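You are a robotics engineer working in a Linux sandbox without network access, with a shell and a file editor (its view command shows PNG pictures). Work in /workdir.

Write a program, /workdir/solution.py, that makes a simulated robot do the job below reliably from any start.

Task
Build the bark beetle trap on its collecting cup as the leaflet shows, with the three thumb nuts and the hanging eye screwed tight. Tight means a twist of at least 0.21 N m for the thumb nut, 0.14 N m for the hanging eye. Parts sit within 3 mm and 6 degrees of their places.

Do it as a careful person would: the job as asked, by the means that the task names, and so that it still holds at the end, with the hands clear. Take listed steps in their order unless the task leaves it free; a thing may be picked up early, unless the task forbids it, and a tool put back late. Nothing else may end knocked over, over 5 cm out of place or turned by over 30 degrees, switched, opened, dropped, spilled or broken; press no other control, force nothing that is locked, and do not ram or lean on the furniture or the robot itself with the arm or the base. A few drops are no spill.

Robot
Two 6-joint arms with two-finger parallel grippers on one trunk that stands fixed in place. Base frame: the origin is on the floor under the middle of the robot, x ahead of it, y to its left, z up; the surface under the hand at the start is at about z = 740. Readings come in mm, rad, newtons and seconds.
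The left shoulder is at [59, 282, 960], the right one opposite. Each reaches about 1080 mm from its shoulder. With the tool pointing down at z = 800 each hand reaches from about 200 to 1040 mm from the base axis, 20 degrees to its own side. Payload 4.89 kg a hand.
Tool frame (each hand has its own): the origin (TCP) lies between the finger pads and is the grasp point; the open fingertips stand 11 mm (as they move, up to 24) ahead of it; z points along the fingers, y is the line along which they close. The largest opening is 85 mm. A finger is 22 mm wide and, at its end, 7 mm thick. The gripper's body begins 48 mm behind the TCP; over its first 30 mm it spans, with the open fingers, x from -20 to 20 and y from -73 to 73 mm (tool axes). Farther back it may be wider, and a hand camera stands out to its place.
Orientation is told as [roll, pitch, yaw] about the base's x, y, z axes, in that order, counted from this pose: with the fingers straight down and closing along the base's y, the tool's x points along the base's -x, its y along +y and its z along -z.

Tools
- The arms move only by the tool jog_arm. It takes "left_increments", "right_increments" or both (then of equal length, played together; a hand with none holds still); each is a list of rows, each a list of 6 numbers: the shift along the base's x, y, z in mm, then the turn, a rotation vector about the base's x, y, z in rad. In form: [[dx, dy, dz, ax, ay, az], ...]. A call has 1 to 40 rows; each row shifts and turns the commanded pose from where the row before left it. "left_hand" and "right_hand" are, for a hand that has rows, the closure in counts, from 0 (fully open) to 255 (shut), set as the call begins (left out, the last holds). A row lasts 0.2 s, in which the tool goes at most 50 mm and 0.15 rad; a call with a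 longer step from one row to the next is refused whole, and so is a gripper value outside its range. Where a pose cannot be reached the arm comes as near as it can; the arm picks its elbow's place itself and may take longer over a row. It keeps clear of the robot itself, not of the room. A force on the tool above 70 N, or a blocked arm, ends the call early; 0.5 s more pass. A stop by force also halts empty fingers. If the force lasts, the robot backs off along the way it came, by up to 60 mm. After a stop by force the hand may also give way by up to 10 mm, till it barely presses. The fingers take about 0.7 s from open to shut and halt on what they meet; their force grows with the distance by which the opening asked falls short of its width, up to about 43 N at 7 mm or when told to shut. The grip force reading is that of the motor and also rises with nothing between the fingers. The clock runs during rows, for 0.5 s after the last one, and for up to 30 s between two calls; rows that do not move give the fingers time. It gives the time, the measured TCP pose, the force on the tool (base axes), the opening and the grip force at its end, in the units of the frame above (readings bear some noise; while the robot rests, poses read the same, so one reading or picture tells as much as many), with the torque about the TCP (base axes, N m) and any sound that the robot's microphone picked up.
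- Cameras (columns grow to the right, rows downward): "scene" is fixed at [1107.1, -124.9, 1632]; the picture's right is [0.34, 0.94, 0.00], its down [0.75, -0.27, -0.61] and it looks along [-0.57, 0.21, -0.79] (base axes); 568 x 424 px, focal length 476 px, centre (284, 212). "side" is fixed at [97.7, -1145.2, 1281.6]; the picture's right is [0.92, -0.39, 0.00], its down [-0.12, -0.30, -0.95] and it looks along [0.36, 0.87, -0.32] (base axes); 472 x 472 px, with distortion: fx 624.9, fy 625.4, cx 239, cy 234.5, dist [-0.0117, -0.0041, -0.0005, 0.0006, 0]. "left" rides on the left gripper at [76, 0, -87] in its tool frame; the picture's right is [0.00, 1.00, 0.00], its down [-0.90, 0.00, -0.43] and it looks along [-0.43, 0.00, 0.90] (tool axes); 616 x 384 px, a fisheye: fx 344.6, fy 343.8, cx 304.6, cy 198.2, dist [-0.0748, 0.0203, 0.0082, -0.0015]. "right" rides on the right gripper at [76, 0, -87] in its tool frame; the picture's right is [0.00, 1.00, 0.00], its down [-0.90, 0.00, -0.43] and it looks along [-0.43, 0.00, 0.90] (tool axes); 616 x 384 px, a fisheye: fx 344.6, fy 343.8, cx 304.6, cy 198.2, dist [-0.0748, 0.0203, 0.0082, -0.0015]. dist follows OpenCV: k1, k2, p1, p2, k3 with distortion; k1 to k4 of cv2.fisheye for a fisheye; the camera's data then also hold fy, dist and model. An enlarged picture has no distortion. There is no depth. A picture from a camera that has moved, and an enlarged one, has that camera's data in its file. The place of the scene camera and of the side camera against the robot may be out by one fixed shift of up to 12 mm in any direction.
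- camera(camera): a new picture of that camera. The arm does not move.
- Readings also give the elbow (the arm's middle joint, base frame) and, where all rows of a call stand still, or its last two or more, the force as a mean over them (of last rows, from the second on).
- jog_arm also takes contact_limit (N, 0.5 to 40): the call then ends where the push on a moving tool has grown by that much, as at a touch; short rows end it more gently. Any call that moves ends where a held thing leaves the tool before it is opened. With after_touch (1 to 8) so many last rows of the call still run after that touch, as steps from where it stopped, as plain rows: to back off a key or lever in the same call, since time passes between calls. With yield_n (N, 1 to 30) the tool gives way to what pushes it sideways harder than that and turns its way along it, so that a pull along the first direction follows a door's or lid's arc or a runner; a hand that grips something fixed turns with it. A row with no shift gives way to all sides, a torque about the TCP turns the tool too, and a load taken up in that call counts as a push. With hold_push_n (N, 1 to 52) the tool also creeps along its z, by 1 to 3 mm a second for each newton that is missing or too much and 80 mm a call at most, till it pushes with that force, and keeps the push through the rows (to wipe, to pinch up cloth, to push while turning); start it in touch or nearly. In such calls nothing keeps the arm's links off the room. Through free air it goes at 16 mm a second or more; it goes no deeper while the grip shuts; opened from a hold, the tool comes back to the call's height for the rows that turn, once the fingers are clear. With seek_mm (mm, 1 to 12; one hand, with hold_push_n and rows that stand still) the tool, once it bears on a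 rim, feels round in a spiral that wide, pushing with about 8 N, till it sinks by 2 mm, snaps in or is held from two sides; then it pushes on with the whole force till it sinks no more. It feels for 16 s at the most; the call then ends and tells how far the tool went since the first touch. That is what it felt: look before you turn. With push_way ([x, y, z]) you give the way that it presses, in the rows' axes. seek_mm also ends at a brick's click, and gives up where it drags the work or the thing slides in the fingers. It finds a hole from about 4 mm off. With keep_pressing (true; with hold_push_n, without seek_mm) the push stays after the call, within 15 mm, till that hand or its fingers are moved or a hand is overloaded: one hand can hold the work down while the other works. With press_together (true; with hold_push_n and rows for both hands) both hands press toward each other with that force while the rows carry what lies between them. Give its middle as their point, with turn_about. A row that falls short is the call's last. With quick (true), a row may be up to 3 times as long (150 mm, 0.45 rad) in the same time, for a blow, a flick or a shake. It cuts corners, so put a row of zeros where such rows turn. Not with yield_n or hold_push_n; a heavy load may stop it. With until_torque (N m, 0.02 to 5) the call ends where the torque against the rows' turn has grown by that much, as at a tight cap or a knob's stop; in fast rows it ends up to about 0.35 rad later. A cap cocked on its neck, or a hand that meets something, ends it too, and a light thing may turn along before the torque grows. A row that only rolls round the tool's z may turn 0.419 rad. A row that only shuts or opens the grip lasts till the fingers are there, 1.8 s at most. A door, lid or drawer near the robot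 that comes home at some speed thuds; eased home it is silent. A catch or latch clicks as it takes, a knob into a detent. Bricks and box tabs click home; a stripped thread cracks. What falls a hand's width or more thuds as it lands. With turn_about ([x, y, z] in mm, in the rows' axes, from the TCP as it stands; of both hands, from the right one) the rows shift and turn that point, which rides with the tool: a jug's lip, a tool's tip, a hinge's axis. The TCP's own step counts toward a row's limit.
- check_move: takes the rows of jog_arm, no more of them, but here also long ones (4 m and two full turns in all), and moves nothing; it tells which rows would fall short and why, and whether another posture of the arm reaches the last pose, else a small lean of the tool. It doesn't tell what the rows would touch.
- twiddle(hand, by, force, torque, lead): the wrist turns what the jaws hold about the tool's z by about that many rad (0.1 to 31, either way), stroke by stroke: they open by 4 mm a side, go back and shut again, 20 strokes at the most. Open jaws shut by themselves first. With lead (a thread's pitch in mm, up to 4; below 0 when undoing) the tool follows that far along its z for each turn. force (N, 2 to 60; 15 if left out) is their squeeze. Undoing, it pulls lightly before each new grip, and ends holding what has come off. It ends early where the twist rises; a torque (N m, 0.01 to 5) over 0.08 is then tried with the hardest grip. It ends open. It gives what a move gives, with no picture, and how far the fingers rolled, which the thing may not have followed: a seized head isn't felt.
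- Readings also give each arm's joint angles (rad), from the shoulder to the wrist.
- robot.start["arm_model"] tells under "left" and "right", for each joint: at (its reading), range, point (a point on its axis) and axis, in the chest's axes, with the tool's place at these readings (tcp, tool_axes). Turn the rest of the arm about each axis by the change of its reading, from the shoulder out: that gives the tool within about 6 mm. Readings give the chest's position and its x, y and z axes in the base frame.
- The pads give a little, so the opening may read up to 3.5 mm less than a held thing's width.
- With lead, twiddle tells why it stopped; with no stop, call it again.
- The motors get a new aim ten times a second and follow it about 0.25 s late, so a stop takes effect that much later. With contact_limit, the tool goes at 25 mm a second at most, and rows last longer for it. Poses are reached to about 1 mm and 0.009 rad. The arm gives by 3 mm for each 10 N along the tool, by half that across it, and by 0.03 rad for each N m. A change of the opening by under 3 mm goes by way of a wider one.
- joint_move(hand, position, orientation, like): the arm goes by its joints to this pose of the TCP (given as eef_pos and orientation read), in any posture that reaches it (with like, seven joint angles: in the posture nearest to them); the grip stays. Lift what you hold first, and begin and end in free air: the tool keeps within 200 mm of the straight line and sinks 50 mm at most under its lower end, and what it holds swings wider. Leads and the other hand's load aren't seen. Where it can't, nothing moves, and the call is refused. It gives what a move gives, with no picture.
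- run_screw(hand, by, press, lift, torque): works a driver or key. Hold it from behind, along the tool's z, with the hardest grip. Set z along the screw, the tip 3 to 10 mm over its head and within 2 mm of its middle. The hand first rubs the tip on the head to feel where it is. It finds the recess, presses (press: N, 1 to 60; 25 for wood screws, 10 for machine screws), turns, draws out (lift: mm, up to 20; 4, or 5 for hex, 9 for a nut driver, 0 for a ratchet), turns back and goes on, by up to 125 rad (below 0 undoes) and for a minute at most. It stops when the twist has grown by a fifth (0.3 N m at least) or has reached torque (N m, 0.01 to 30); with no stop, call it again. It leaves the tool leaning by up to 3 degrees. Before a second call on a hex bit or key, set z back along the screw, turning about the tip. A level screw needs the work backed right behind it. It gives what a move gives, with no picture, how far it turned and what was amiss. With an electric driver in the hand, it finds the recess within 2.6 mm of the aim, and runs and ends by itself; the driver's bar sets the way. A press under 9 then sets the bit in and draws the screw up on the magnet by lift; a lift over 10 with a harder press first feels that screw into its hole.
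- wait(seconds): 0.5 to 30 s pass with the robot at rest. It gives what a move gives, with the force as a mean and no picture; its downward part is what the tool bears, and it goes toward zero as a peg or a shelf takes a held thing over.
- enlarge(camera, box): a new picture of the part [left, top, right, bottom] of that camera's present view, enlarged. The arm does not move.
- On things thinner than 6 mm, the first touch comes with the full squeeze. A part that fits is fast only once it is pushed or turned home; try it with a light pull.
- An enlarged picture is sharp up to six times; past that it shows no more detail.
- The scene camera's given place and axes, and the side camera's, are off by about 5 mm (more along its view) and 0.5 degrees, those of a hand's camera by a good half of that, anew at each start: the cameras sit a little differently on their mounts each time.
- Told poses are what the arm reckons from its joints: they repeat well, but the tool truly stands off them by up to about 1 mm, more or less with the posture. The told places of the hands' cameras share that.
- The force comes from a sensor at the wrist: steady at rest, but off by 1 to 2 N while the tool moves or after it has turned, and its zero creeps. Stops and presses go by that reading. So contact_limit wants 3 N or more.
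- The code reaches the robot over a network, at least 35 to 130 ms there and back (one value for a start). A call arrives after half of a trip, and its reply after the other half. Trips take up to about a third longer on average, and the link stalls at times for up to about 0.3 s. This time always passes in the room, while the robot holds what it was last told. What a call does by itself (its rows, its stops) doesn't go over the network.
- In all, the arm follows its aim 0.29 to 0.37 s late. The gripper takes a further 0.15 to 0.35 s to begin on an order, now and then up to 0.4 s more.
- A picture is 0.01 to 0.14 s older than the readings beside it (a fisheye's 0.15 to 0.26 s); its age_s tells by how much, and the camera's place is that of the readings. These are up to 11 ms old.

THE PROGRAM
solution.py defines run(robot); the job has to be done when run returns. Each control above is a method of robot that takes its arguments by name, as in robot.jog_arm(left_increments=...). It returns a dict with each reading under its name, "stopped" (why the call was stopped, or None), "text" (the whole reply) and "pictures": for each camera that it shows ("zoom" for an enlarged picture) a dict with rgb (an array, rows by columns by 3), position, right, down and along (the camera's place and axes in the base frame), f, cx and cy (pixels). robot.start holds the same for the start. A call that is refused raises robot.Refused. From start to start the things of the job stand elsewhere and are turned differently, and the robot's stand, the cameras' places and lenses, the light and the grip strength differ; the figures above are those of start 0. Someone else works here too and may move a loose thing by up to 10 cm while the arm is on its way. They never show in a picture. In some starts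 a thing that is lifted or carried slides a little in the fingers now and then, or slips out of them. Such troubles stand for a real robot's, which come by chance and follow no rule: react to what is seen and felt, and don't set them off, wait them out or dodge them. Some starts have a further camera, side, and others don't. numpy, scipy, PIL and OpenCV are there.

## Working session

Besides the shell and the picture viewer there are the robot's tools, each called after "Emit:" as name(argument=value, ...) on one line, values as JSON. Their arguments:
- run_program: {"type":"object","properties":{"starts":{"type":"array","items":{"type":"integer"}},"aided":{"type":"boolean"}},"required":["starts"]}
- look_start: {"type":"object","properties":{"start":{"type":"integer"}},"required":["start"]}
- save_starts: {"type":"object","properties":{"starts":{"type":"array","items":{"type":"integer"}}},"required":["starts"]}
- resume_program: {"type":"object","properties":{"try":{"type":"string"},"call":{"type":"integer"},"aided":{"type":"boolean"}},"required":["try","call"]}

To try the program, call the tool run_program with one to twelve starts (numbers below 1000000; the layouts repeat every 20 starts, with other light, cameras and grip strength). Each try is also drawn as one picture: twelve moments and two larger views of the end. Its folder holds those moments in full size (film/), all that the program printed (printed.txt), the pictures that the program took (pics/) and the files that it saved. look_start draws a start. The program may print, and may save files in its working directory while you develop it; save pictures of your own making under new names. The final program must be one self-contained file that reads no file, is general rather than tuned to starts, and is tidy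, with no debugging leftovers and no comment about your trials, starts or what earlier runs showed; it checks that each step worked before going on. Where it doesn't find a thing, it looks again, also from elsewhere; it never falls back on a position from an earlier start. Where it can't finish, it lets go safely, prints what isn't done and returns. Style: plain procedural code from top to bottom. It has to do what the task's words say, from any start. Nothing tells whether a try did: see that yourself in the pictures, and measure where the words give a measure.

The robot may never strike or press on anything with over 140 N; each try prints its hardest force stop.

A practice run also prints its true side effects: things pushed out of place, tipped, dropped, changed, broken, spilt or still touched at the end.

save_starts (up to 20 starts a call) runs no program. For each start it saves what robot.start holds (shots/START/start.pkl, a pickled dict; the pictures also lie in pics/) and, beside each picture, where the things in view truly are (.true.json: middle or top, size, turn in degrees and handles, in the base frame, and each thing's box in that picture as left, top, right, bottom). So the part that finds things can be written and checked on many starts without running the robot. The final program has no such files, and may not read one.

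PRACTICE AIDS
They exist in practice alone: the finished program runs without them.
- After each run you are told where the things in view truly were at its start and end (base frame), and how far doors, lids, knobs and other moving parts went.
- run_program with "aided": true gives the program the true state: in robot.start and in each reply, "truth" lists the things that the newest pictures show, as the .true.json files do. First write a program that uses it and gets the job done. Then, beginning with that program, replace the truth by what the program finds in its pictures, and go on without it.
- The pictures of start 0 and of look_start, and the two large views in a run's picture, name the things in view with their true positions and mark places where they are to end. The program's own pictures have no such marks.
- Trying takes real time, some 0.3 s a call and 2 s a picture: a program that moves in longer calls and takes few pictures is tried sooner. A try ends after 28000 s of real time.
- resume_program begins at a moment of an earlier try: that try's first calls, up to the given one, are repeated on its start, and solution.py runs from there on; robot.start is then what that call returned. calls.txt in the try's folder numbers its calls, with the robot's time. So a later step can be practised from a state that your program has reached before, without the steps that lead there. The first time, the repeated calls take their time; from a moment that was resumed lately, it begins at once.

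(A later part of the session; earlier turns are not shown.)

```bash
cd /workdir && wc -l src/* && cat src/a_base.py src/f_plan.py
```

```text
   98 src/a_base.py
  123 src/b_shapes.py
  208 src/c_vision.py
  236 src/d_survey.py
  253 src/e_arm.py
  135 src/f_plan.py
  309 src/g_handle.py
  152 src/h_screw.py
 1514 total
"""Builds the bark beetle trap on its collecting cup, in the order of the leaflet.

Lengths are in mm and angles in rad. A pose is a 4 x 4 matrix. A part's own frame has its origin
in the middle of its underside and its z along its axis.
"""
from types import SimpleNamespace

import cv2
import numpy as np
from numpy.lib.stride_tricks import sliding_window_view
from scipy.optimize import least_squares
from scipy.spatial import KDTree
from scipy.spatial.transform import Rotation

HANDS = ("left", "right")
SIDE = {"left": 1.0, "right": -1.0}
TABLE = 740.0
TRAY_FLOOR = 4.0
THIRD = 2 * np.pi / 3
ROD_CIRCLE = 70.0
ROD_XY = [(ROD_CIRCLE * np.cos(i * THIRD), ROD_CIRCLE * np.sin(i * THIRD)) for i in range(3)]
ROD_TOP = 256.0
SLEEVE_TOP = 90.0
LUG_BOTTOM = 52.0
PLATE = 4.0
STUD_TOP = 44.0
BOSS_TOP = 34.0
HEIGHT = {"cup": 60.0, "sieve": 24.0, "funnel": 56.0, "short": 40.0, "long": 50.0, "holder": 22.0,
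          "vial": 40.0, "roof": STUD_TOP, "nut": 16.0, "eye": 46.0}
RADIUS = {"cup": 84.0, "sieve": 44.0, "funnel": 81.0, "short": 8.0, "long": 8.0, "holder": 81.0,
          "vial": 10.0, "roof": 84.0, "nut": 14.0, "eye": 17.5}
NAME = {"cup": "collecting cup", "sieve": "drain sieve", "funnel": "funnel", "short": "short spacer",
        "long": "long spacer", "holder": "lure holder", "vial": "lure vial", "roof": "roof", "nut": "thumb nut",
        "eye": "hanging eye"}
# Of the threaded parts: how far they screw down, and the twist (N m) that counts as tight.
THREAD = {"nut": 6.0, "eye": 3.0}
TIGHT = {"nut": 0.21, "eye": 0.14}

job = SimpleNamespace()


class Setback(Exception):
    """Something did not go as it should; the step may be tried again."""


class GiveUp(Exception):
    """A step has failed too often."""


# ---------------------------------------------------------------- geometry

def pose(position=(0, 0, 0), turn=(0, 0, 0)):
    result = np.eye(4)
    result[:3, :3] = Rotation.from_rotvec(turn).as_matrix()
    result[:3, 3] = position
    return result


def yawed(angle):
    return pose(turn=(0, 0, angle))


def up(height):
    return pose((0, 0, height))


def apply(frame, points):
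    return np.asarray(points, float) @ frame[:3, :3].T + frame[:3, 3]


def inverse(frame):
    return np.linalg.inv(frame)


def unit(vectors):
    return vectors / (np.linalg.norm(vectors, axis=-1, keepdims=True) + 1e-12)


def step_between(first, second):
    """The shift and the turn, in base axes, that lead from one pose to another."""
    turn = Rotation.from_matrix(second[:3, :3] @ first[:3, :3].T).as_rotvec()
    return np.r_[second[:3, 3] - first[:3, 3], turn]


def stepped(frame, step):
    result = pose(turn=step[3:]) @ frame
    result[:3, 3] = frame[:3, 3] + step[:3]
    return result


def apart(first, second):
    return float(np.linalg.norm(first[:2, 3] - second[:2, 3]))


def lean_of(frame):
    return float(np.arccos(np.clip(frame[2, 2], -1, 1)))


# ---------------------------------------------------------------- choosing grips

# The width between the pads, and the height of the fingertips over the part's underside.
GRIP = {"sieve": (14.0, 8.0), "funnel": (4.0, 44.5), "short": (16.0, 24.0), "long": (16.0, 32.0),
        "holder": (29.3, 8.0), "vial": (20.0, 24.0), "roof": (25.6, 18.0), "nut": (28.0, 7.5),
        "eye": (9.0, 18.0), "cup": (6.0, ROD_TOP - 32.0)}
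# Parts that are held off their axis: how far from it, and at which angles from a rod.
OFF_AXIS = {"funnel": (53.6, np.radians(range(40, 81, 4))), "cup": (ROD_CIRCLE, [0.0])}
# How far over its seat a part may be let go, where the hand has no room to follow it down.
SLIDE = {"short": 80, "sieve": 20, "funnel": 80}
FINGER_ROOM = 12.0
UPRIGHT_TILTS = (0.0, 0.15, -0.15, 0.3, -0.3, 0.45, -0.45, 0.6, -0.6)
LYING_TILTS = (0.8, -0.8, 1.0, -1.0, 0.65, -0.65)


def grips(kind, tilt):
    """The distinct poses of the tool in the part's frame, leaning by tilt about the line between the pads."""
    width, height = GRIP[kind]
    if kind in OFF_AXIS:
        radius, angles = OFF_AXIS[kind]
        spots = [yawed(angle) @ pose((radius, 0, 0), (0, 0, side * np.pi / 2)) for angle in angles for side in (-1, 1)]
    else:
        spots = [yawed(angle) for angle in np.arange(0, THIRD if kind in ("holder", "roof") else 0.1, THIRD / 8)]
    height += abs(tilt) * (-6 if kind in ("short", "long") else 5)
    return [spot @ pose((0, 0, height), (0, tilt, 0)) @ DOWN @ up(-fingertip(width)) for spot in spots]


def spins(frame, step):
    return [frame @ yawed(angle) for angle in np.arange(0, 2 * np.pi - 0.01, step)]


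def end_for_end(kind, frame):
    return frame @ pose((0, 0, HEIGHT[kind]), (np.pi, 0, 0))


def near_obstacles(frame, ignored=None):
    points = obstacles(ignored)
    return points[np.linalg.norm(points[:, :2] - frame[:2, 3], axis=1) < 150 + points[:, 2] - TABLE]


def pose_cost(hand, tool, kind, points):
    """How awkward the pose is, for want of room and by the wrist's roll; infinite if it is impossible."""
    if tool[2, 2] > -0.5 or not reachable(hand, tool):
        return np.inf
    gap = clearance(hand, tool, GRIP[kind][0] + FINGER_ROOM, points)
    return np.inf if gap < 1.5 else 6 / min(gap, 15) + 0.05 * arm_posture(hand, tool).roll ** 2


def best_pickup(hand, part, grip, points):
    """The cheapest pose of the tool that gives this grip on a resting part, with its cost."""
    frames = spins(part.frame, np.pi if part.lying else SYMMETRY.get(part.kind, np.pi / 18))
    if part.lying and part.kind in ("short", "long"):
        frames += [end_for_end(part.kind, frame) for frame in frames]
    options = []
    for frame in frames:
        corners = apply(frame @ grip, [(x, 0, fingertip(GRIP[part.kind][0])) for x in (-11, 11)])
        tool = up(max(0.0, floor_at(middle_of(part)) + 1.5 - corners[:, 2].min())) @ frame @ grip
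        turn = np.linalg.norm(step_between(job.aim[hand], tool)[3:]) * (apart(job.aim[hand], tool) < 30)
        options.append((pose_cost(hand, tool, part.kind, points) + 0.5 * turn, tool))
    return min(options, key=lambda option: option[0])


def best_delivery(hand, kind, target, grip, points):
    """The cheapest of the part's equal poses at the target, with its cost and the height that it is let go at."""
    best = (np.inf, target, 0.0)
    for height in range(0, SLIDE.get(kind, 1) if apart(target, job.cup.frame) < 80 else 1, 4):
        if 0.02 * height + 0.4 < best[0]:
            for frame in spins(target, THIRD if SYMMETRY.get(kind) == THIRD else np.pi / 12):
                cost = pose_cost(hand, up(height) @ frame @ grip, kind, points) + 0.02 * height
                best = min(best, (cost, frame, height), key=lambda option: option[0])
    return best


def plan_transfer(part, target, tilts=UPRIGHT_TILTS):
    """The best hand and grip to take the part from where it is to the target; the cost is infinite if there is none."""
    here, there = near_obstacles(part.frame, part), near_obstacles(target, part)
    best = SimpleNamespace(cost=np.inf)
    for rank, tilt in enumerate(LYING_TILTS if part.lying else tilts):
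        for hand in HANDS:
            for grip in grips(part.kind, tilt):
                cost = 0.6 * ((rank + 1) // 2) + 0.4 * (SIDE[hand] * (part.frame - job.cup.frame)[1, 3] < 0)
                cost += best_pickup(hand, part, grip, here)[0]
                if cost + 0.4 < best.cost:
                    cost += best_delivery(hand, part.kind, target, grip, there)[0]
                    if cost < best.cost:
                        best = SimpleNamespace(cost=cost, part=part, hand=hand, grip=grip)
        if rank % 2 == 0 and best.cost < 3.5 + 0.3 * rank:
            break
    return best


def free_places(onward):
    """Bare spots for a small part to stand on, clear of the trap and of the other parts, the best first."""
    spots = map_points(8 * np.argwhere(job.bare[::8, ::8]), TABLE)[:, :2]
    spots = spots[[not taken(xy) for xy in spots]]
    others = np.vstack([apply(other.frame, SKINS[other.kind]) for other in job.parts])
    room = KDTree(np.vstack([others, job.fixtures[job.fixtures[:, 2] > TABLE + 20]])[:, :2]).query(spots)[0]
    from_trap = KDTree([job.cup.frame[:2, 3], onward[:2, 3]]).query(spots)[0]
    costs = 200 / np.clip(room, 1, 70) + from_trap / 300 + spots[:, 0] / 300
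    places = []
    for index in np.argsort(costs):
        place = pose((*spots[index], floor_at(spots[index])))
        if room[index] > 30 and from_trap[index] > 160 and all(apart(place, other) > 40 for other in places):
            places.append(place)
    return places[:15]


def handy_cup_place():
    """The nearest place from which the hands can work upright over the rods, and the small parts in the way to it."""
    seats = [(0.0, 0.0)] + ROD_XY
    needs = {hand: np.zeros(4) for hand in HANDS}
    others = [part for part in job.parts if part is not job.cup]
    for part in others:
        hand = nearer_hand((part.frame - job.cup.frame)[:3, 3] - (0, 60, 0))
        needs[hand] += (0, 20, 20, 20) if part.kind in ("short", "long", "nut") else (60, 0, 0, 0)
    start, radii = apply(job.cup.frame, at_rods(0.0, places=seats)), np.array([52, 15, 15, 15])
    room = cv2.distanceTransform(np.uint8(job.table & ~job.trays), cv2.DIST_L2, 5) * MAP_CELL
    best = (np.inf, job.cup.frame, [])
    for shift in sorted(((x, y, 0) for x in range(-180, 1, 10) for y in range(-100, 101, 10)), key=np.linalg.norm):
        cost = np.linalg.norm(shift) + sum(need * (not reachable(hand, tool_pose(seat + shift + (8, 0, 0))))
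                                           for hand in HANDS for need, seat in zip(needs[hand], start))
        if cost < best[0]:
            path = start + np.linspace(0, 1, 12)[:, None, None] * shift
            margins = (room[map_cells(path)].T - radii).min(1)
            in_the_way = []
            for part in others:
                gaps = np.linalg.norm((path - middle_of(part))[..., :2], axis=2) - radii - RADIUS[part.kind]
                if gaps.min() < min(10, gaps[0].min() - 1) or gaps[-1].min() < min(25, gaps[0].min() - 1):
                    in_the_way.append(part)
            cost += sum(np.inf if part.kind in LARGE else 50 for part in in_the_way)
            if cost < best[0] and margins.min() > min(6, margins[0] - 1.5):
                best = (cost, pose(shift) @ job.cup.frame, in_the_way)
    return best[1:]
```

```bash
cd /workdir && cat src/g_handle.py
```

```text
# ---------------------------------------------------------------- measuring the cameras, the trap and a held part

def set_cup(frame):
    job.cup.frame = frame
    for part in job.fitted:
        part.frame = frame @ part.seat


def forget(part):
    job.parts = [other for other in job.parts if other is not part]
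    job.last_seen = middle_of(part)


def find_cup():
    look_for(["cup"])
    if missing(["cup"]):
        raise Setback("the cup is nowhere to be seen")
    set_cup(job.cup.frame)


def locate(hand, part, reach):
    """Measures a resting part from where the hand is; gives the view and the part's pose."""
    kind, middle = part.kind, middle_of(part)
    view = look(hand, apply(part.frame, SKINS[kind]), reach)
    angle_step = 0.03 if kind in LARGE else 0.1
    frame = search(view, SHAPES[kind], resting_poses(kind, part.lying, middle[:2], floor_at(middle), angle_step), reach)[1]
    freedom = (1.5, 1.5, 2, 0.02, 0.02, 0.2 if kind == "nut" else angle_step)
    frame, agreeing = fit(view, CLOSE_SHAPES[kind], frame, freedom)
    if agreeing < 0.35 or kind in SMALL and tint_agreement(kind, tint_of(view, SHAPES[kind], frame)) < 0.1:
        forget(part)
        job.not_there.append(part)
        raise Setback(f"the {NAME[kind]} is not where it was")
    if part.lying and kind == "vial":
        cap = shape(drums=[(0, 0, 10.0, 29.0, 39.0)])
        frame = min(frame, end_for_end(kind, frame), key=lambda option: tint_of(view, cap, option)[1])
    return view, frame


def calibrate(hand):
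    """Finds how the camera sits on the hand, from pictures of the cup taken at three rolls of the wrist."""
    find_cup()
    above = within_reach(hand, tool_pose((*job.cup.frame[:2, 3], TRAVEL_Z)))
    matches = []
    for roll in (-THIRD, 0, THIRD):
        travel(hand, above @ yawed(roll - arm_posture(hand, above).roll), opening=85)
        view, frame = locate(hand, job.cup, 10)
        matches.append(match_edges(view, SHAPES["cup"], frame, 0.5))
    told = job.mount[hand]

    def errors(values, span):
        job.mount[hand] = stepped(told, values[:6] * (4, 4, 4, 0.01, 0.01, 1e-4))
        job.cup.frame = stepped(at_height(frame, TABLE), values[6:] * (9, 9, 0.1, 0.02, 0.02, 0.1))
        return np.r_[2 * weighed(matches, job.cup.frame, span), values]

    values = np.zeros(12)
    for span in (8.0, 2.0, 0.5):
        values = least_squares(errors, values, args=(span,), method="lm").x
    errors(values, span)
    if min(agreement([match], job.cup.frame) for match in matches) < 0.3:
        job.mount[hand] = told
        raise Setback("the pictures of the cup do not agree")


def holds(hand, kind):
    width = GRIP[kind][0]
    return max(1.0, width - 5.0) < job.reading[hand + "_opening"] < width + 4.0


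def measure_hold(part):
    """Measures how the part sits in the fingers; tells whether it was seen there."""
    tool = tool_now(part.hand)
    view = look(part.hand, apply(tool @ part.hold, SKINS[part.kind]), 14)
    spin = {"funnel": 0.08, "nut": 0.2, "holder": 0.05}.get(part.kind, 0.03)
    pivot = tool @ up(fingertip(view.opening) - 6)
    (frame, agreeing), slid = (fit(view, CLOSE_SHAPES[part.kind], tool @ part.hold, freedom, pivot=pivot)
                               for freedom in ((1, 0.5, 2, 0.02, 0.03, spin), (3, 0.5, 4, 0.04, 0.12, 2 * spin)))
    if slid[1] > agreeing + 0.06:
        frame, agreeing = slid
    if agreeing > 0.3:
        part.hold = inverse(tool) @ frame
    return agreeing > 0.3 and holds(part.hand, part.kind)


def measure_trap(hand, seat=np.eye(4)):
    """Measures the trap, and finely the rod ends or the stud over the seat, as far as a held part lets them be seen."""
    screens = [(SHAPES[job.held.kind], tool_now(hand) @ job.held.hold)] if job.held else []
    view = look(hand, apply(job.cup.frame, SKINS["cup"]), 10)
    (frame, agreeing), pushed = (fit(view, trap_shape(), job.cup.frame, (shift, shift, 0.3, 0.002, 0.002, turn), screens)
                                 for shift, turn in ((2, 0.02), (8, 0.12)))
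    if pushed[1] > agreeing + 0.02:
        frame, agreeing = pushed
    if agreeing < 0.25:
        if len(job.fitted) < 2:
            forget(job.cup)
        raise Setback("the cup is not where it was")
    on_stud, on_one_rod = seat[2, 3] > ROD_TOP, np.hypot(*seat[:2, 3]) > 1
    places = [seat[:2, 3]] if on_stud or on_one_rod else ROD_XY
    top = seat[2, 3] + STUD_TOP - BOSS_TOP if on_stud else ROD_TOP
    if len(places) == 1:
        view = look(hand, apply(frame, at_rods(top - 10, places=places)), 20)
    screens += [(SHAPES[part.kind], frame @ part.seat) for part in job.fitted[-7:]]
    set_cup(fit(view, rods_shape(top - 60, places, top), frame, (0.5, 0.5, 0.1, 1e-4, 1e-4, 0.003), screens, near=True)[0])


def inspect_trap(hand):
    travel(hand, within_reach(hand, tool_pose((*job.cup.frame[:2, 3], TRAVEL_Z))), opening=85)
    measure_trap(hand)


def confirm_seat(hand, kind, seat):
    """Looks whether such a part rests in the seat, and if so counts it as fitted."""
    part = SimpleNamespace(kind=kind, hand=hand, seat=seat, frame=job.cup.frame @ seat, lying=False)
    view = look(hand, apply(part.frame, SKINS[kind]), 10)
    freedom = (1, 1, 2, 0.02, 0.02, 0.2 if kind in THREAD else 0.01)
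    frame, agreeing = fit(view, CLOSE_SHAPES[kind], part.frame, freedom, [(rods_shape(SLEEVE_TOP), job.cup.frame)])
    if agreeing < 0.38 or abs((frame - part.frame)[2, 3]) > 4.5 or lean_of(frame) > 0.1:
        return False
    part.frame = frame
    job.fitted.append(part)
    return True


# ---------------------------------------------------------------- picking and placing

# Where a part is aimed, along and across the camera's view, one try after the other.
AIMS = ((0, 0), (0, 0), (1.3, 0), (-1.3, 0), (0, 1.3), (0, -1.3), (2.6, 0), (-2.6, 0))


def aim_for(hand, tool):
    """The commanded pose that should bring the readings to this pose."""
    return stepped(tool, np.clip(step_between(tool_now(hand), job.aim[hand]), -1.5, 1.5) * (1, 1, 1, 0, 0, 0))


def grasp(plan):
    """Looks at the part from close by, lowers the fingers round it and shuts them."""
    hand, part = plan.hand, plan.part
    width, height = GRIP[part.kind]
    points = near_obstacles(part.frame, part)
    tool = best_pickup(hand, part, plan.grip, points)[1]
    hover = max(TABLE + 110, tool[2, 3] + 45)
    travel(hand, at_height(tool, hover), opening=85)
    part.frame = locate(hand, part, 14)[1]
    cost, tool = best_pickup(hand, part, plan.grip, points)
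    if cost == np.inf:
        raise Setback(f"there is no room for this grip on the {NAME[part.kind]}")
    go = travel if np.linalg.norm(step_between(job.aim[hand], tool)[3:]) > 0.25 else move
    go(hand, at_height(tool, hover), opening=width + FINGER_ROOM)
    move(hand, aim_for(hand, up(HEIGHT[part.kind] - height + 8 if part.kind != "cup" else 40) @ tool))
    if not feel_towards(hand, aim_for(hand, tool), 5.0, 4.0):
        touched = tool_now(hand)
        move(hand, up(1.5) @ touched)
        if touched[2, 3] > tool[2, 3] + 2:
            tips = [(0, side * (width / 2 + 9), fingertip(width)) for side in (-1, 1)]
            job.fixtures = np.vstack([job.fixtures, apply(touched, tips)])
            raise Setback(f"the fingers met something beside the {NAME[part.kind]}")
    frames = spins(part.frame, np.pi if part.lying else SYMMETRY.get(part.kind, np.pi / 18))
    frames += [end_for_end(part.kind, frame) for frame in frames if part.lying]
    part.frame = min(frames, key=lambda frame: np.linalg.norm((frame @ plan.grip - tool)[:3, :3]))
    part.hand, part.hold = hand, inverse(tool_now(hand)) @ part.frame
    part.hold[1, 3] = inverse(plan.grip)[1, 3]
    set_fingers(hand, 0)
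    if not holds(hand, part.kind):
        set_fingers(hand, width + FINGER_ROOM)
        raise Setback(f"the fingers did not shut on the {NAME[part.kind]}")
    forget(part)
    job.held = part


def release():
    part, job.held = job.held, None
    set_fingers(part.hand, GRIP[part.kind][0] + FINGER_ROOM)
    job.last_seen = tool_now(part.hand)[:3, 3]
    rise(part.hand)


def set_down(place):
    """Stands the held part on a free place."""
    part, hand = job.held, job.held.hand
    place = best_delivery(hand, part.kind, place, inverse(part.hold), near_obstacles(place))[1]
    travel(hand, up(70) @ place @ inverse(part.hold))
    measure_hold(part)
    move(hand, up(10) @ place @ inverse(part.hold), 25)
    feel_towards(hand, up(-3) @ place @ inverse(part.hold), 3.0, 1.5)
    if holds(hand, part.kind):
        part.frame, part.lying = place, False
        job.parts.append(part)
    release()


def shift_aside(part, onward):
    """Stands a small part on a bare spot from which an upright hand can take it on to the onward pose."""
    for place in free_places(onward):
        plan = plan_transfer(part, place)
        standing = SimpleNamespace(kind=part.kind, frame=place, lying=False)
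        if plan.cost < np.inf and plan_transfer(standing, onward, [0.0]).cost < 5:
            grasp(plan)
            return set_down(place)
    forget(part)
    job.not_there.append(part)
    raise Setback(f"neither hand can take the {NAME[part.kind]} from where it is")


def bring_cup_near():
    """Slides the cup by a rod to where the hands can work on it, if it stands too far away."""
    find_cup()
    place, in_the_way = handy_cup_place()
    if apart(place, job.cup.frame) < 5:
        return
    for part in in_the_way:
        shift_aside(part, place @ up(ROD_TOP + 20))
    plan = plan_transfer(job.cup, place)
    if plan.cost == np.inf:
        return
    grasp(plan)
    shift = pose((*(place - job.cup.frame)[:2, 3], 0))
    start = job.aim[plan.hand]
    feel_towards(plan.hand, shift @ start, 10.0)
    job.cup.frame = pose((*(job.aim[plan.hand] - start)[:2, 3], 0)) @ job.cup.frame
    job.parts.append(job.cup)
    release()
    job.cup.frame = at_height(locate(plan.hand, job.cup, 14)[1], TABLE)


def lead_in(part, seat, mouth):
    """Lines the held part up over its seat and feels it past the mouth; gives its seat as it is turned and aimed."""
    hand, kind = part.hand, part.kind
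    clear = max(mouth, ROD_TOP) + 10
    back = {"funnel": 50, "nut": 16, "eye": 16, "short": 10, "long": 10}.get(kind, 0)

    def tool_for(aim, z):
        return job.cup.frame @ at_height(aim, z) @ inverse(part.hold)

    for along, across in AIMS:
        ahead = unit(tool_for(seat, clear)[:3, 0] * (1, 1, 0))
        viewpoint = within_reach(hand, pose(-back * ahead) @ tool_for(seat, clear + 4))
        (move if apart(job.aim[hand], viewpoint) < back + 5 else travel)(hand, viewpoint)
        if not measure_hold(part):
            raise Setback(f"the {NAME[kind]} is not in the fingers as it was")
        if kind != "roof":
            measure_trap(hand, seat)
        aim = pose(job.cup.frame[:3, :3].T @ (along * ahead + across * np.cross((0, 0, 1), ahead))) @ seat
        if clear > mouth + 10:
            move(hand, aim_for(hand, tool_for(aim, clear)))
        move(hand, aim_for(hand, tool_for(aim, mouth + 4)), 25)
        feel_towards(hand, aim_for(hand, tool_for(aim, mouth - (13 if kind in THREAD else 9))), 4.0, 2.0)
        if SYMMETRY.get(kind) == THIRD or kind in THREAD:
            measure_hold(part)
        holes = [(0, 0, 0)] if SYMMETRY.get(kind) != THIRD else at_rods(0.0)
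        if apply(inverse(job.cup.frame) @ tool_now(hand) @ part.hold, holes)[:, 2].max() < mouth - 4:
            return aim
        print(f"The {NAME[kind]} did not go on; lining it up again.")
        move(hand, tool_for(aim, clear + 4), 15)
    raise Setback(f"the {NAME[kind]} does not go on")


def put(seat):
    """Brings the held part to its seat; a nut or the eye is only started on its thread."""
    part, hand, kind = job.held, job.held.hand, job.held.kind
    target = job.cup.frame @ seat
    cost, frame, height = best_delivery(hand, kind, target, inverse(part.hold), near_obstacles(target))
    if cost == np.inf:
        raise Setback(f"the {NAME[kind]} cannot be brought to its seat with this grip")
    seat = inverse(job.cup.frame) @ frame
    mouths = {"sieve": HEIGHT["cup"], "vial": seat[2, 3] + 18, "funnel": ROD_TOP - LUG_BOTTOM, "eye": seat[2, 3] + 7}
    aim = lead_in(part, seat, mouths.get(kind, ROD_TOP))
    if kind in THREAD:
        turn = yawed(-min(1.5, 2.85 - wrist_roll(hand)))
        play(hand, rows_to(hand, job.aim[hand] @ part.hold @ turn @ inverse(part.hold), 5.0), until_torque=0.1)
        seat = seat @ turn
    else:
        feel_towards(hand, aim_for(hand, job.cup.frame @ up(height + 1.5) @ aim @ inverse(part.hold)), 5.0)
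    release()
    if not confirm_seat(hand, kind, seat):
        raise Setback(f"the {NAME[kind]} is not seen in its seat")


def install(kind, seat):
    """Fetches a part of this kind and puts it in the seat."""
    find_cup()
    if missing([kind]):
        hand = nearer_hand((job.cup.frame @ seat)[:3, 3])
        inspect_trap(hand)
        if confirm_seat(hand, kind, seat):
            return
    if kind == "roof":
        for part in job.parts:
            if part.kind in THREAD and apart(part.frame, job.cup.frame) < 125:
                shift_aside(part, job.cup.frame @ up(ROD_TOP + 20))
    for _ in range(2):
        look_for([kind])
        target = job.cup.frame @ seat
        parts = sorted((part for part in job.parts if part.kind == kind),
                       key=lambda part: apart(part.frame, job.cup.frame) + 1000 * part.lying)
        if not parts:
            raise Setback(f"no {NAME[kind]} is to be seen")
        best = SimpleNamespace(cost=np.inf)
        for part in parts:
            if best.cost > 4:
                plan = plan_transfer(part, target, [0.0] if kind in THREAD else UPRIGHT_TILTS)
                best = min(best, plan, key=lambda option: option.cost)
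        if best.cost < np.inf:
            if kind == "roof":
                inspect_trap(best.hand)  # Once in the hand, the roof hides the trap.
            grasp(best)
            return put(seat)
        shift_aside(parts[0], target)
    raise Setback(f"no {NAME[kind]} can be brought to its seat")
```

```bash
cd /workdir && cat src/h_screw.py src/e_arm.py
```

```text
# ---------------------------------------------------------------- screwing

# The turn after which the fingers fit the part again, and the opening with which they pass round it.
PERIOD = {"nut": np.pi / 6, "eye": np.pi}
PASSING = {"nut": 42.0, "eye": 52.0}
# How far the hand bears down as it turns. On the eye this keeps the trap from spinning on the table.
BEARING = {"nut": 0.7, "eye": 1.8}
FAST_ROLL = 0.41


def roll(hand, angle, step, opening=None, sink=0.0, **options):
    """Sets the fingers, sinks and rolls the wrist; tells whether it got to the end."""
    count = int(abs(angle) / step) + 1
    rows = [REST] * (opening is not None) + [[0, 0, -sink, 0, 0, 0]] * (sink > 0)
    return play(hand, rows + [[0, 0, 0, *(job.aim[hand][:3, 2] * angle / count).tolist()]] * count, opening, **options)


def centre_on(part):
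    """Measures the nut or the eye between the open fingers and centres the upright hand on it."""
    hand, grip = part.hand, grips(part.kind, 0.0)[0]
    heading = -job.aim[hand][:2, 0]
    part.frame = pose(part.frame[:3, 3], (0, 0, np.arctan2(heading[1], heading[0])))
    view = look(hand, apply(part.frame, SKINS[part.kind]), 14)
    for shift in (1.5, 6.0):
        frame, agreeing = fit(view, CLOSE_SHAPES[part.kind], part.frame, (shift, shift, 2, 0.01, 0.01, 0.2))
        if agreeing > 0.45:
            part.frame[:3, 3] = frame[:3, 3]
            if not feel_towards(hand, aim_for(hand, part.frame @ grip)):
                raise Setback(f"the fingers met something beside the {NAME[part.kind]}")
            return
    raise Setback(f"the {NAME[part.kind]} is not seen on its thread")


def tighten(part):
    """Turns in small steps with the hardest grip; tells whether the twist has risen safely over the tight one."""
    hand, kind = part.hand, part.kind
    zero = job.reading[hand + "_moment"][2]
    roll(hand, 0.02, 0.1, 0, BEARING[kind] * (1.5 if kind == "eye" else 0.5))
    twists = []
    while len(twists) < 4 or max(twists) > 0.06 and len(twists) < 14:
        roll(hand, 0.045, 0.1)
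        twists.append(job.reading[hand + "_moment"][2] - zero)
        if sum(twist > 1.1 * TIGHT[kind] for twist in twists) > (1 if twists[-1] > 1.35 * TIGHT[kind] else 4):
            print(f"The {NAME[kind]} is tight at {max(twists):.2f} N m.")
            return True
    return False


def screw_down(part, seat):
    """Runs a nut or the eye down its thread, stroke by stroke, and tightens it."""
    hand, kind = part.hand, part.kind
    tool = best_pickup(hand, part, grips(kind, 0.0)[0], job.fixtures)[1]
    travel(hand, up(HEIGHT[kind] - GRIP[kind][1] + 4) @ tool, opening=PASSING[kind])
    snug, heights = False, [np.inf] * 5
    for _ in range(20):
        roll(hand, -PERIOD[kind] * int((wrist_roll(hand) + 2.95) / PERIOD[kind]), FAST_ROLL, PASSING[kind])
        centre_on(part)
        heights.append((part.frame - job.cup.frame @ seat)[2, 3])
        if heights[-1] < 2.0 and (snug or heights[-1] > heights[-3] - 0.3):
            snug, tight = False, tighten(part)
            if tight:
                part.seat = seat
                set_fingers(hand, PASSING[kind])
                return rise(hand)
            heights += [np.inf] * 5
        elif heights[-1] > heights[-5] - 0.5:
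            break
        else:
            step = FAST_ROLL if kind == "nut" and heights[-1] > 2.0 else 0.22
            snug = not roll(hand, 2.9 - wrist_roll(hand), step, GRIP[kind][0] - 3.5, BEARING[kind], until_torque=0.08)
    raise Setback(f"the {NAME[kind]} does not run down its thread")


# ---------------------------------------------------------------- the whole job

def leaflet_steps():
    """The parts in the leaflet's order, each with its seat in the cup's frame."""
    steps, level = [("sieve", up(7.5))], SLEEVE_TOP
    for kind in ("funnel", "short", "funnel", "short", "funnel", "holder", "long", "roof", "nut"):
        if kind in LARGE:
            steps.append((kind, up(level - LUG_BOTTOM * (kind == "funnel"))))
        else:
            steps += [(kind, pose((x, y, level))) for x, y in ROD_XY]
        if kind == "holder":
            steps.append(("vial", up(level + PLATE)))
        if kind == "nut":
            steps.append(("eye", up(level - PLATE + BOSS_TOP)))
        level += PLATE if kind in LARGE else HEIGHT[kind]
    return steps


def take_stock():
    """Maps the table, sets the hands' cameras right on the cup and finds the parts."""
    views = survey_views()
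    map_table(views)
    recognise(views, ["cup"])
    for hand in HANDS:
        persist(calibrate, hand)
    map_table(views)
    recognise(views, COUNT)
    look_for(COUNT)


def free_hands():
    """Puts down what is still held and lifts both hands clear."""
    part = job.held
    if part and holds(part.hand, part.kind) and part is not job.cup:
        set_down(free_places(job.cup.frame)[0] if part.lying else part.frame)
    elif part:
        release()
    for hand in HANDS:
        rise(hand)


def persist(action, *arguments):
    """Does the action; after a setback it frees the hands and begins it again."""
    for attempt in range(6):
        try:
            if attempt:
                free_hands()
            return action(*arguments)
        except (Setback, job.robot.Refused) as setback:
            print(f"Setback: {setback}.")
    raise GiveUp()


def withdraw():
    free_hands()
    for hand in HANDS:
        park(hand)


def run(robot):
    begin(robot)
    steps = leaflet_steps()
    try:
        persist(take_stock)
        persist(bring_cup_near)
        while steps:
            kind, seat = steps[0]
            persist(install, kind, up(THREAD.get(kind, 0.0)) @ seat)
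            if kind in THREAD:
                persist(screw_down, job.fitted[-1], seat)
            print(f"Fitted: {NAME[kind]}.")
            steps.pop(0)
        print("The trap is built.")
    except GiveUp:
        print("Not done: " + ", ".join(NAME[kind] for kind, _ in steps) + ".")
    try:
        persist(withdraw)
    except GiveUp:
        print("The hands could not be drawn back.")
# ---------------------------------------------------------------- the arms' reach and room

DOWN = np.diag([-1.0, 1.0, -1.0, 1.0])
TRAVEL_Z = TABLE + 345.0
UPPER_ARM, FOREARM = 425.0, 392.0


def tool_pose(position, yaw=0.0, pitch=0.0):
    return pose(position, (0, 0, yaw)) @ pose(turn=(0, pitch, 0)) @ DOWN


def at_height(frame, z):
    return up(z - frame[2, 3]) @ frame


def arm_posture(hand, tool):
    """The links (start, end, radius) and the wrist's roll for a tool pose, and whether the arm reaches it."""
    axis = tool[:3, 2]
    wrist = tool[:3, 3] - 242.0 * axis
    span = wrist - job.base[hand]
    heading = np.arctan2(span[1], span[0]) + SIDE[hand] * np.arcsin(min(1.0, 134.0 / np.hypot(*span[:2])))
    ahead = np.array([np.cos(heading), np.sin(heading), 0.0])
    left = np.array([-ahead[1], ahead[0], 0.0])
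    forward = unit(np.cross(axis, left))
    knuckle = wrist - 100.0 * forward
    forearm_end = knuckle + SIDE[hand] * 127.0 * left
    out, rise = (forearm_end - job.base[hand]) @ ahead, forearm_end[2] - job.base[hand][2]
    stretch = np.hypot(out, rise)
    cosine = (stretch ** 2 + FOREARM ** 2 - UPPER_ARM ** 2) / (2 * stretch * FOREARM)
    slope = np.arctan2(rise, out) - np.arccos(np.clip(cosine, -1, 1))
    elbow = forearm_end - FOREARM * (np.cos(slope) * ahead + (0, 0, np.sin(slope)))
    roll = np.arctan2(tool[:3, 1] @ forward, -tool[:3, 0] @ forward)
    links = [(wrist + 10 * forward, knuckle - 10 * forward, 42.0), (knuckle, forearm_end + SIDE[hand] * 20 * left, 42.0),
             (forearm_end, elbow, 42.0)]
    return SimpleNamespace(links=links, roll=roll, reaches=170 < out and stretch < 806 and abs(roll) < 2.9)


def reachable(hand, tool):
    """Whether the arm reaches the pose, coming straight down from its travel height."""
    return all(arm_posture(hand, frame).reaches for frame in (tool, at_height(tool, max(TRAVEL_Z, tool[2, 3]))))


def within_reach(hand, tool):
    """The pose, shifted towards the shoulder as far as is needed to reach it."""
    inward = unit(job.base[hand][:2] - tool[:2, 3])
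    poses = (pose((*distance * inward, 0)) @ tool for distance in range(0, 400, 10))
    return next((frame for frame in poses if reachable(hand, frame)), tool)


def nearer_hand(point):
    return "left" if point[1] > 0 else "right"


def clearance(hand, tool, opening, points):
    """The least distance from the hand and the arm to the points."""
    half, tip = opening / 2, fingertip(opening)
    boxes = [((-11, half, tip - 38), (11, half + 7, tip)), ((-8, half, tip - 38), (8, half + 13, tip - 6)),
             ((-18, half, -48), (18, half + 32, tip - 38)), ((-18, half, -48), (18, min(half + 48, 73), tip - 55)),
             ((-20, 0, -95), (20, 73, -47)), ((65, 0, -115), (99, 15, -77)), ((0, 0, -123), (70, 6, -95)),
             ((-56, 0, -120), (0, 15, -77))]
    local = apply(inverse(tool), points)
    local[:, 1] = np.abs(local[:, 1])
    local = local[np.abs(local[:, :2]).max(1) < 130]
    gaps = [np.linalg.norm(local - np.clip(local, low, high), axis=1) for low, high in boxes]
    gaps.append(np.hypot(np.maximum(np.hypot(local[:, 0], local[:, 1]) - 41, 0), np.maximum(local[:, 2] + 94, 0)))
    high = points[points[:, 2] > tool[2, 3] + 40]
    for start, end, radius in arm_posture(hand, tool).links:
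        share = np.clip((high - start) @ (end - start) / ((end - start) ** 2).sum(), 0, 1)
        gaps.append(np.linalg.norm(high - start - np.outer(share, end - start), axis=1) - radius)
    camera_height = apply(tool, (99, 0, -77))[2] - TABLE
    return float(np.concatenate(gaps).min(initial=min(30.0, camera_height - 20)))


def skin(drums, spacing=7.0):
    """Points on the walls of drums (x, y, r, bottom, top)."""
    points = []
    for x, y, radius, bottom, top in drums:
        angles = np.linspace(0, 2 * np.pi, max(6, int(2 * np.pi * radius / spacing)), endpoint=False)
        for z in np.arange(top, bottom - 0.1, -1.5 * spacing):
            points.append(np.c_[x + radius * np.cos(angles), y + radius * np.sin(angles), z + 0 * angles])
    return np.vstack(points)


SKINS = {kind: skin([(0, 0, RADIUS[kind], 0, HEIGHT[kind])], 5.0) for kind in ROLLING + ("nut", "eye")}
SKINS.update(
    cup=skin(SHAPES["cup"].solids + at_rods(3.0, ROD_TOP, ROD_TOP) + [(0, 0, 46.3, 20, 60)]),
    funnel=skin([(0, 0, 55, 42, 56)] + at_rods(10.5, 56, 56)),
    holder=skin([(0, 0, 14.6, 0, 22)] + at_rods(10.5, PLATE, PLATE)),
    roof=skin([(0, 0, 84, 3, 3), (0, 0, 12.8, 16, STUD_TOP)]),
    sieve=skin([(0, 0, 44, 4, 4), (0, 0, 7, 4, 24)]))


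def obstacles(ignored=None):
    return np.vstack([job.fixtures] + [apply(part.frame, SKINS[part.kind])
                                       for part in job.parts + job.fitted if part is not ignored])


# ---------------------------------------------------------------- moving

REST = [0.0] * 6


def tool_now(hand):
    turn = Rotation.from_euler("xyz", job.reading[hand + "_orientation"]).as_rotvec()
    return pose(job.reading[hand + "_eef_pos"], turn) @ DOWN


def wrist_roll(hand):
    return job.reading[hand + "_joint angles"][-1]


def closure(opening):
    return int(np.clip(round(255 * (1 - opening / 85.0)), 0, 255))


def rows_to(hand, target, stride):
    """Rows from the commanded pose to the target that roll the wrist the way its joint allows."""
    start = job.aim[hand]
    roll = arm_posture(hand, target).roll - arm_posture(hand, start).roll
    swing = step_between(start, target @ yawed(-roll))
    count = int(max(np.linalg.norm(swing[:3]) / stride, (np.linalg.norm(swing[3:]) + abs(roll)) / 0.145)) + 1
    shares = np.cumsum([0, 0.3, 0.7] + [1] * (count - 2) + [0.7, 0.3] if count > 2 else [0] + [1] * count) / count
    poses = [stepped(start, share * swing) @ yawed(share * roll) for share in shares]
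    return [step_between(a, b).tolist() for a, b in zip(poses, poses[1:])]


def play(hand, rows, opening=None, **options):
    """Plays rows and keeps track of the commanded pose; tells whether they ran to their end."""
    if opening is not None:
        options[hand + "_hand"] = closure(opening)
    for first in range(0, len(rows), 40):
        poses = [job.aim[hand]]
        for row in rows[first:first + 40]:
            poses += [stepped(poses[-1], share * np.array(row)) for share in np.linspace(0.1, 1, 10)]
        job.reading = job.robot.jog_arm(**{hand + "_increments": rows[first:first + 40]}, **options)
        now = tool_now(hand)
        misses = [np.linalg.norm((frame - now)[:3] * (70, 70, 70, 1)) for frame in poses]
        if job.reading["stopped"] or misses[-1] > 5:
            job.aim[hand] = poses[np.argmin(misses)] if min(misses) < 2 else now
            return False
        job.aim[hand] = poses[-1]
    return True


def move(hand, target, stride=45.0, **options):
    for _ in range(3):
        if play(hand, rows_to(hand, target, stride) + [REST], **options):
            return
        if job.reading["stopped"]:
            break
    raise Setback(f"the {hand} arm did not get where it was sent ({job.reading['stopped']})")


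def feel_towards(hand, target, limit=6.0, stride=5.0):
    """Moves slowly and stops at a touch; tells whether the way was free."""
    return play(hand, rows_to(hand, target, stride) + [REST], contact_limit=limit)


def set_fingers(hand, opening):
    play(hand, [REST], opening=opening)


def rise(hand):
    if job.aim[hand][2, 3] < TRAVEL_Z - 2:
        move(hand, at_height(job.aim[hand], TRAVEL_Z), 35.0)


def park(hand):
    rest = tool_pose((470, SIDE[hand] * 500, TRAVEL_Z + 15))
    if apart(job.aim[hand], rest) > 5:
        rise(hand)
        move(hand, rest)


def travel(hand, target, **options):
    """Goes to the target over everything on the table, with the other arm out of the way."""
    other = HANDS[1 - HANDS.index(hand)]
    if SIDE[hand] * (target[1, 3] - job.aim[other][1, 3]) < 450:
        park(other)
    above = at_height(target, max(TRAVEL_Z, target[2, 3]))
    rise(hand)
    move(hand, above, **options)
    if target[2, 3] < above[2, 3] - 0.5:
        move(hand, target, 35.0)


def look(hand, points=None, margin=0.0):
    """A picture from the hand's camera; with points, an enlarged one that shows them."""
    tool, opening = tool_now(hand), job.reading[hand + "_opening"]
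    if points is None:
        return make_view(job.robot.camera(camera=hand)["pictures"][hand], hand, tool, opening)
    lens = job.lens[hand]
    local = apply(inverse(tool @ job.mount[hand]), points)
    spots = np.vstack([pixels(lens, local + (shift, shift, 0)) for shift in (-margin, margin)])
    size = np.array(lens["rgb"].shape[1::-1])
    half = np.minimum(max(np.ptp(spots, axis=0).max() / 2, size[0] / 12), size / 2)
    middle = np.clip((spots.min(0) + spots.max(0)) / 2, half, size - half)
    box = [int(value) for value in (*(middle - half), *(middle + half))]
    return make_view(job.robot.enlarge(camera=hand, box=box)["pictures"]["zoom"], hand, tool, opening)


def begin(robot):
    start = robot.start
    job.robot, job.reading = robot, start
    job.aim = {hand: tool_now(hand) for hand in HANDS}
    job.base = {hand: np.add(start["chest position"], start["arm_model"][hand]["point"][0]) for hand in HANDS}
    job.lens, job.mount = start["pictures"], {}
    for hand in HANDS:
        camera = np.eye(4)
        camera[:3] = np.column_stack([job.lens[hand][key] for key in ("right", "down", "along", "position")])
        job.mount[hand] = inverse(job.aim[hand]) @ camera
    job.parts, job.fitted, job.not_there = [], [], []
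    job.cup = job.held = job.last_seen = None
    job.surveys = 0


def look_down(hand):
    """A whole and an enlarged picture of the table under the hand."""
    return [look(hand), look(hand, apply(job.aim[hand], [(-10, 0, 300)]), 140)]


def survey_views():
    """Flies both hands over the table and looks down at each stop; each survey has other stops."""
    shift = ((0, 0), (-50, 50), (-20, -50), (-80, 0))[job.surveys % 4]
    job.surveys += 1
    views = []
    for hand in HANDS:
        rise(hand)
    stops = [(490, 0, 0.25), (650, 0, 0.22), (770, 0, -0.05), (770, 240, -0.05), (650, 240, 0.22), (490, 240, 0.25)]
    for x, y, pitch in stops:
        targets = {hand: tool_pose((x + shift[0], y + shift[1] - 105 + SIDE[hand] * 240, TRAVEL_Z), 0, pitch)
                   for hand in HANDS}
        for hand in sorted(HANDS, key=lambda hand: SIDE[hand] * (job.aim[hand] - targets[hand])[1, 3]):
            move(hand, targets[hand], opening=85)
        for hand in HANDS:
            views += look_down(hand)
    return views


def look_for(kinds):
    """Looks for missing parts: round the spot where one was last seen, then all over the table afresh."""
    if missing(kinds) and job.last_seen is not None:
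        (x, y, _), hand, views = job.last_seen, nearer_hand(job.last_seen), []
        for ahead, aside in ((10, -40), (90, 40)):
            travel(hand, within_reach(hand, tool_pose((x + ahead, y + aside, TRAVEL_Z), 0, 0.2)), opening=85)
            views += look_down(hand)
        recognise(views, kinds)
    if missing(kinds):
        views = survey_views()
        job.parts = [part for part in job.parts if part is job.cup]
        recognise(views, COUNT)
```

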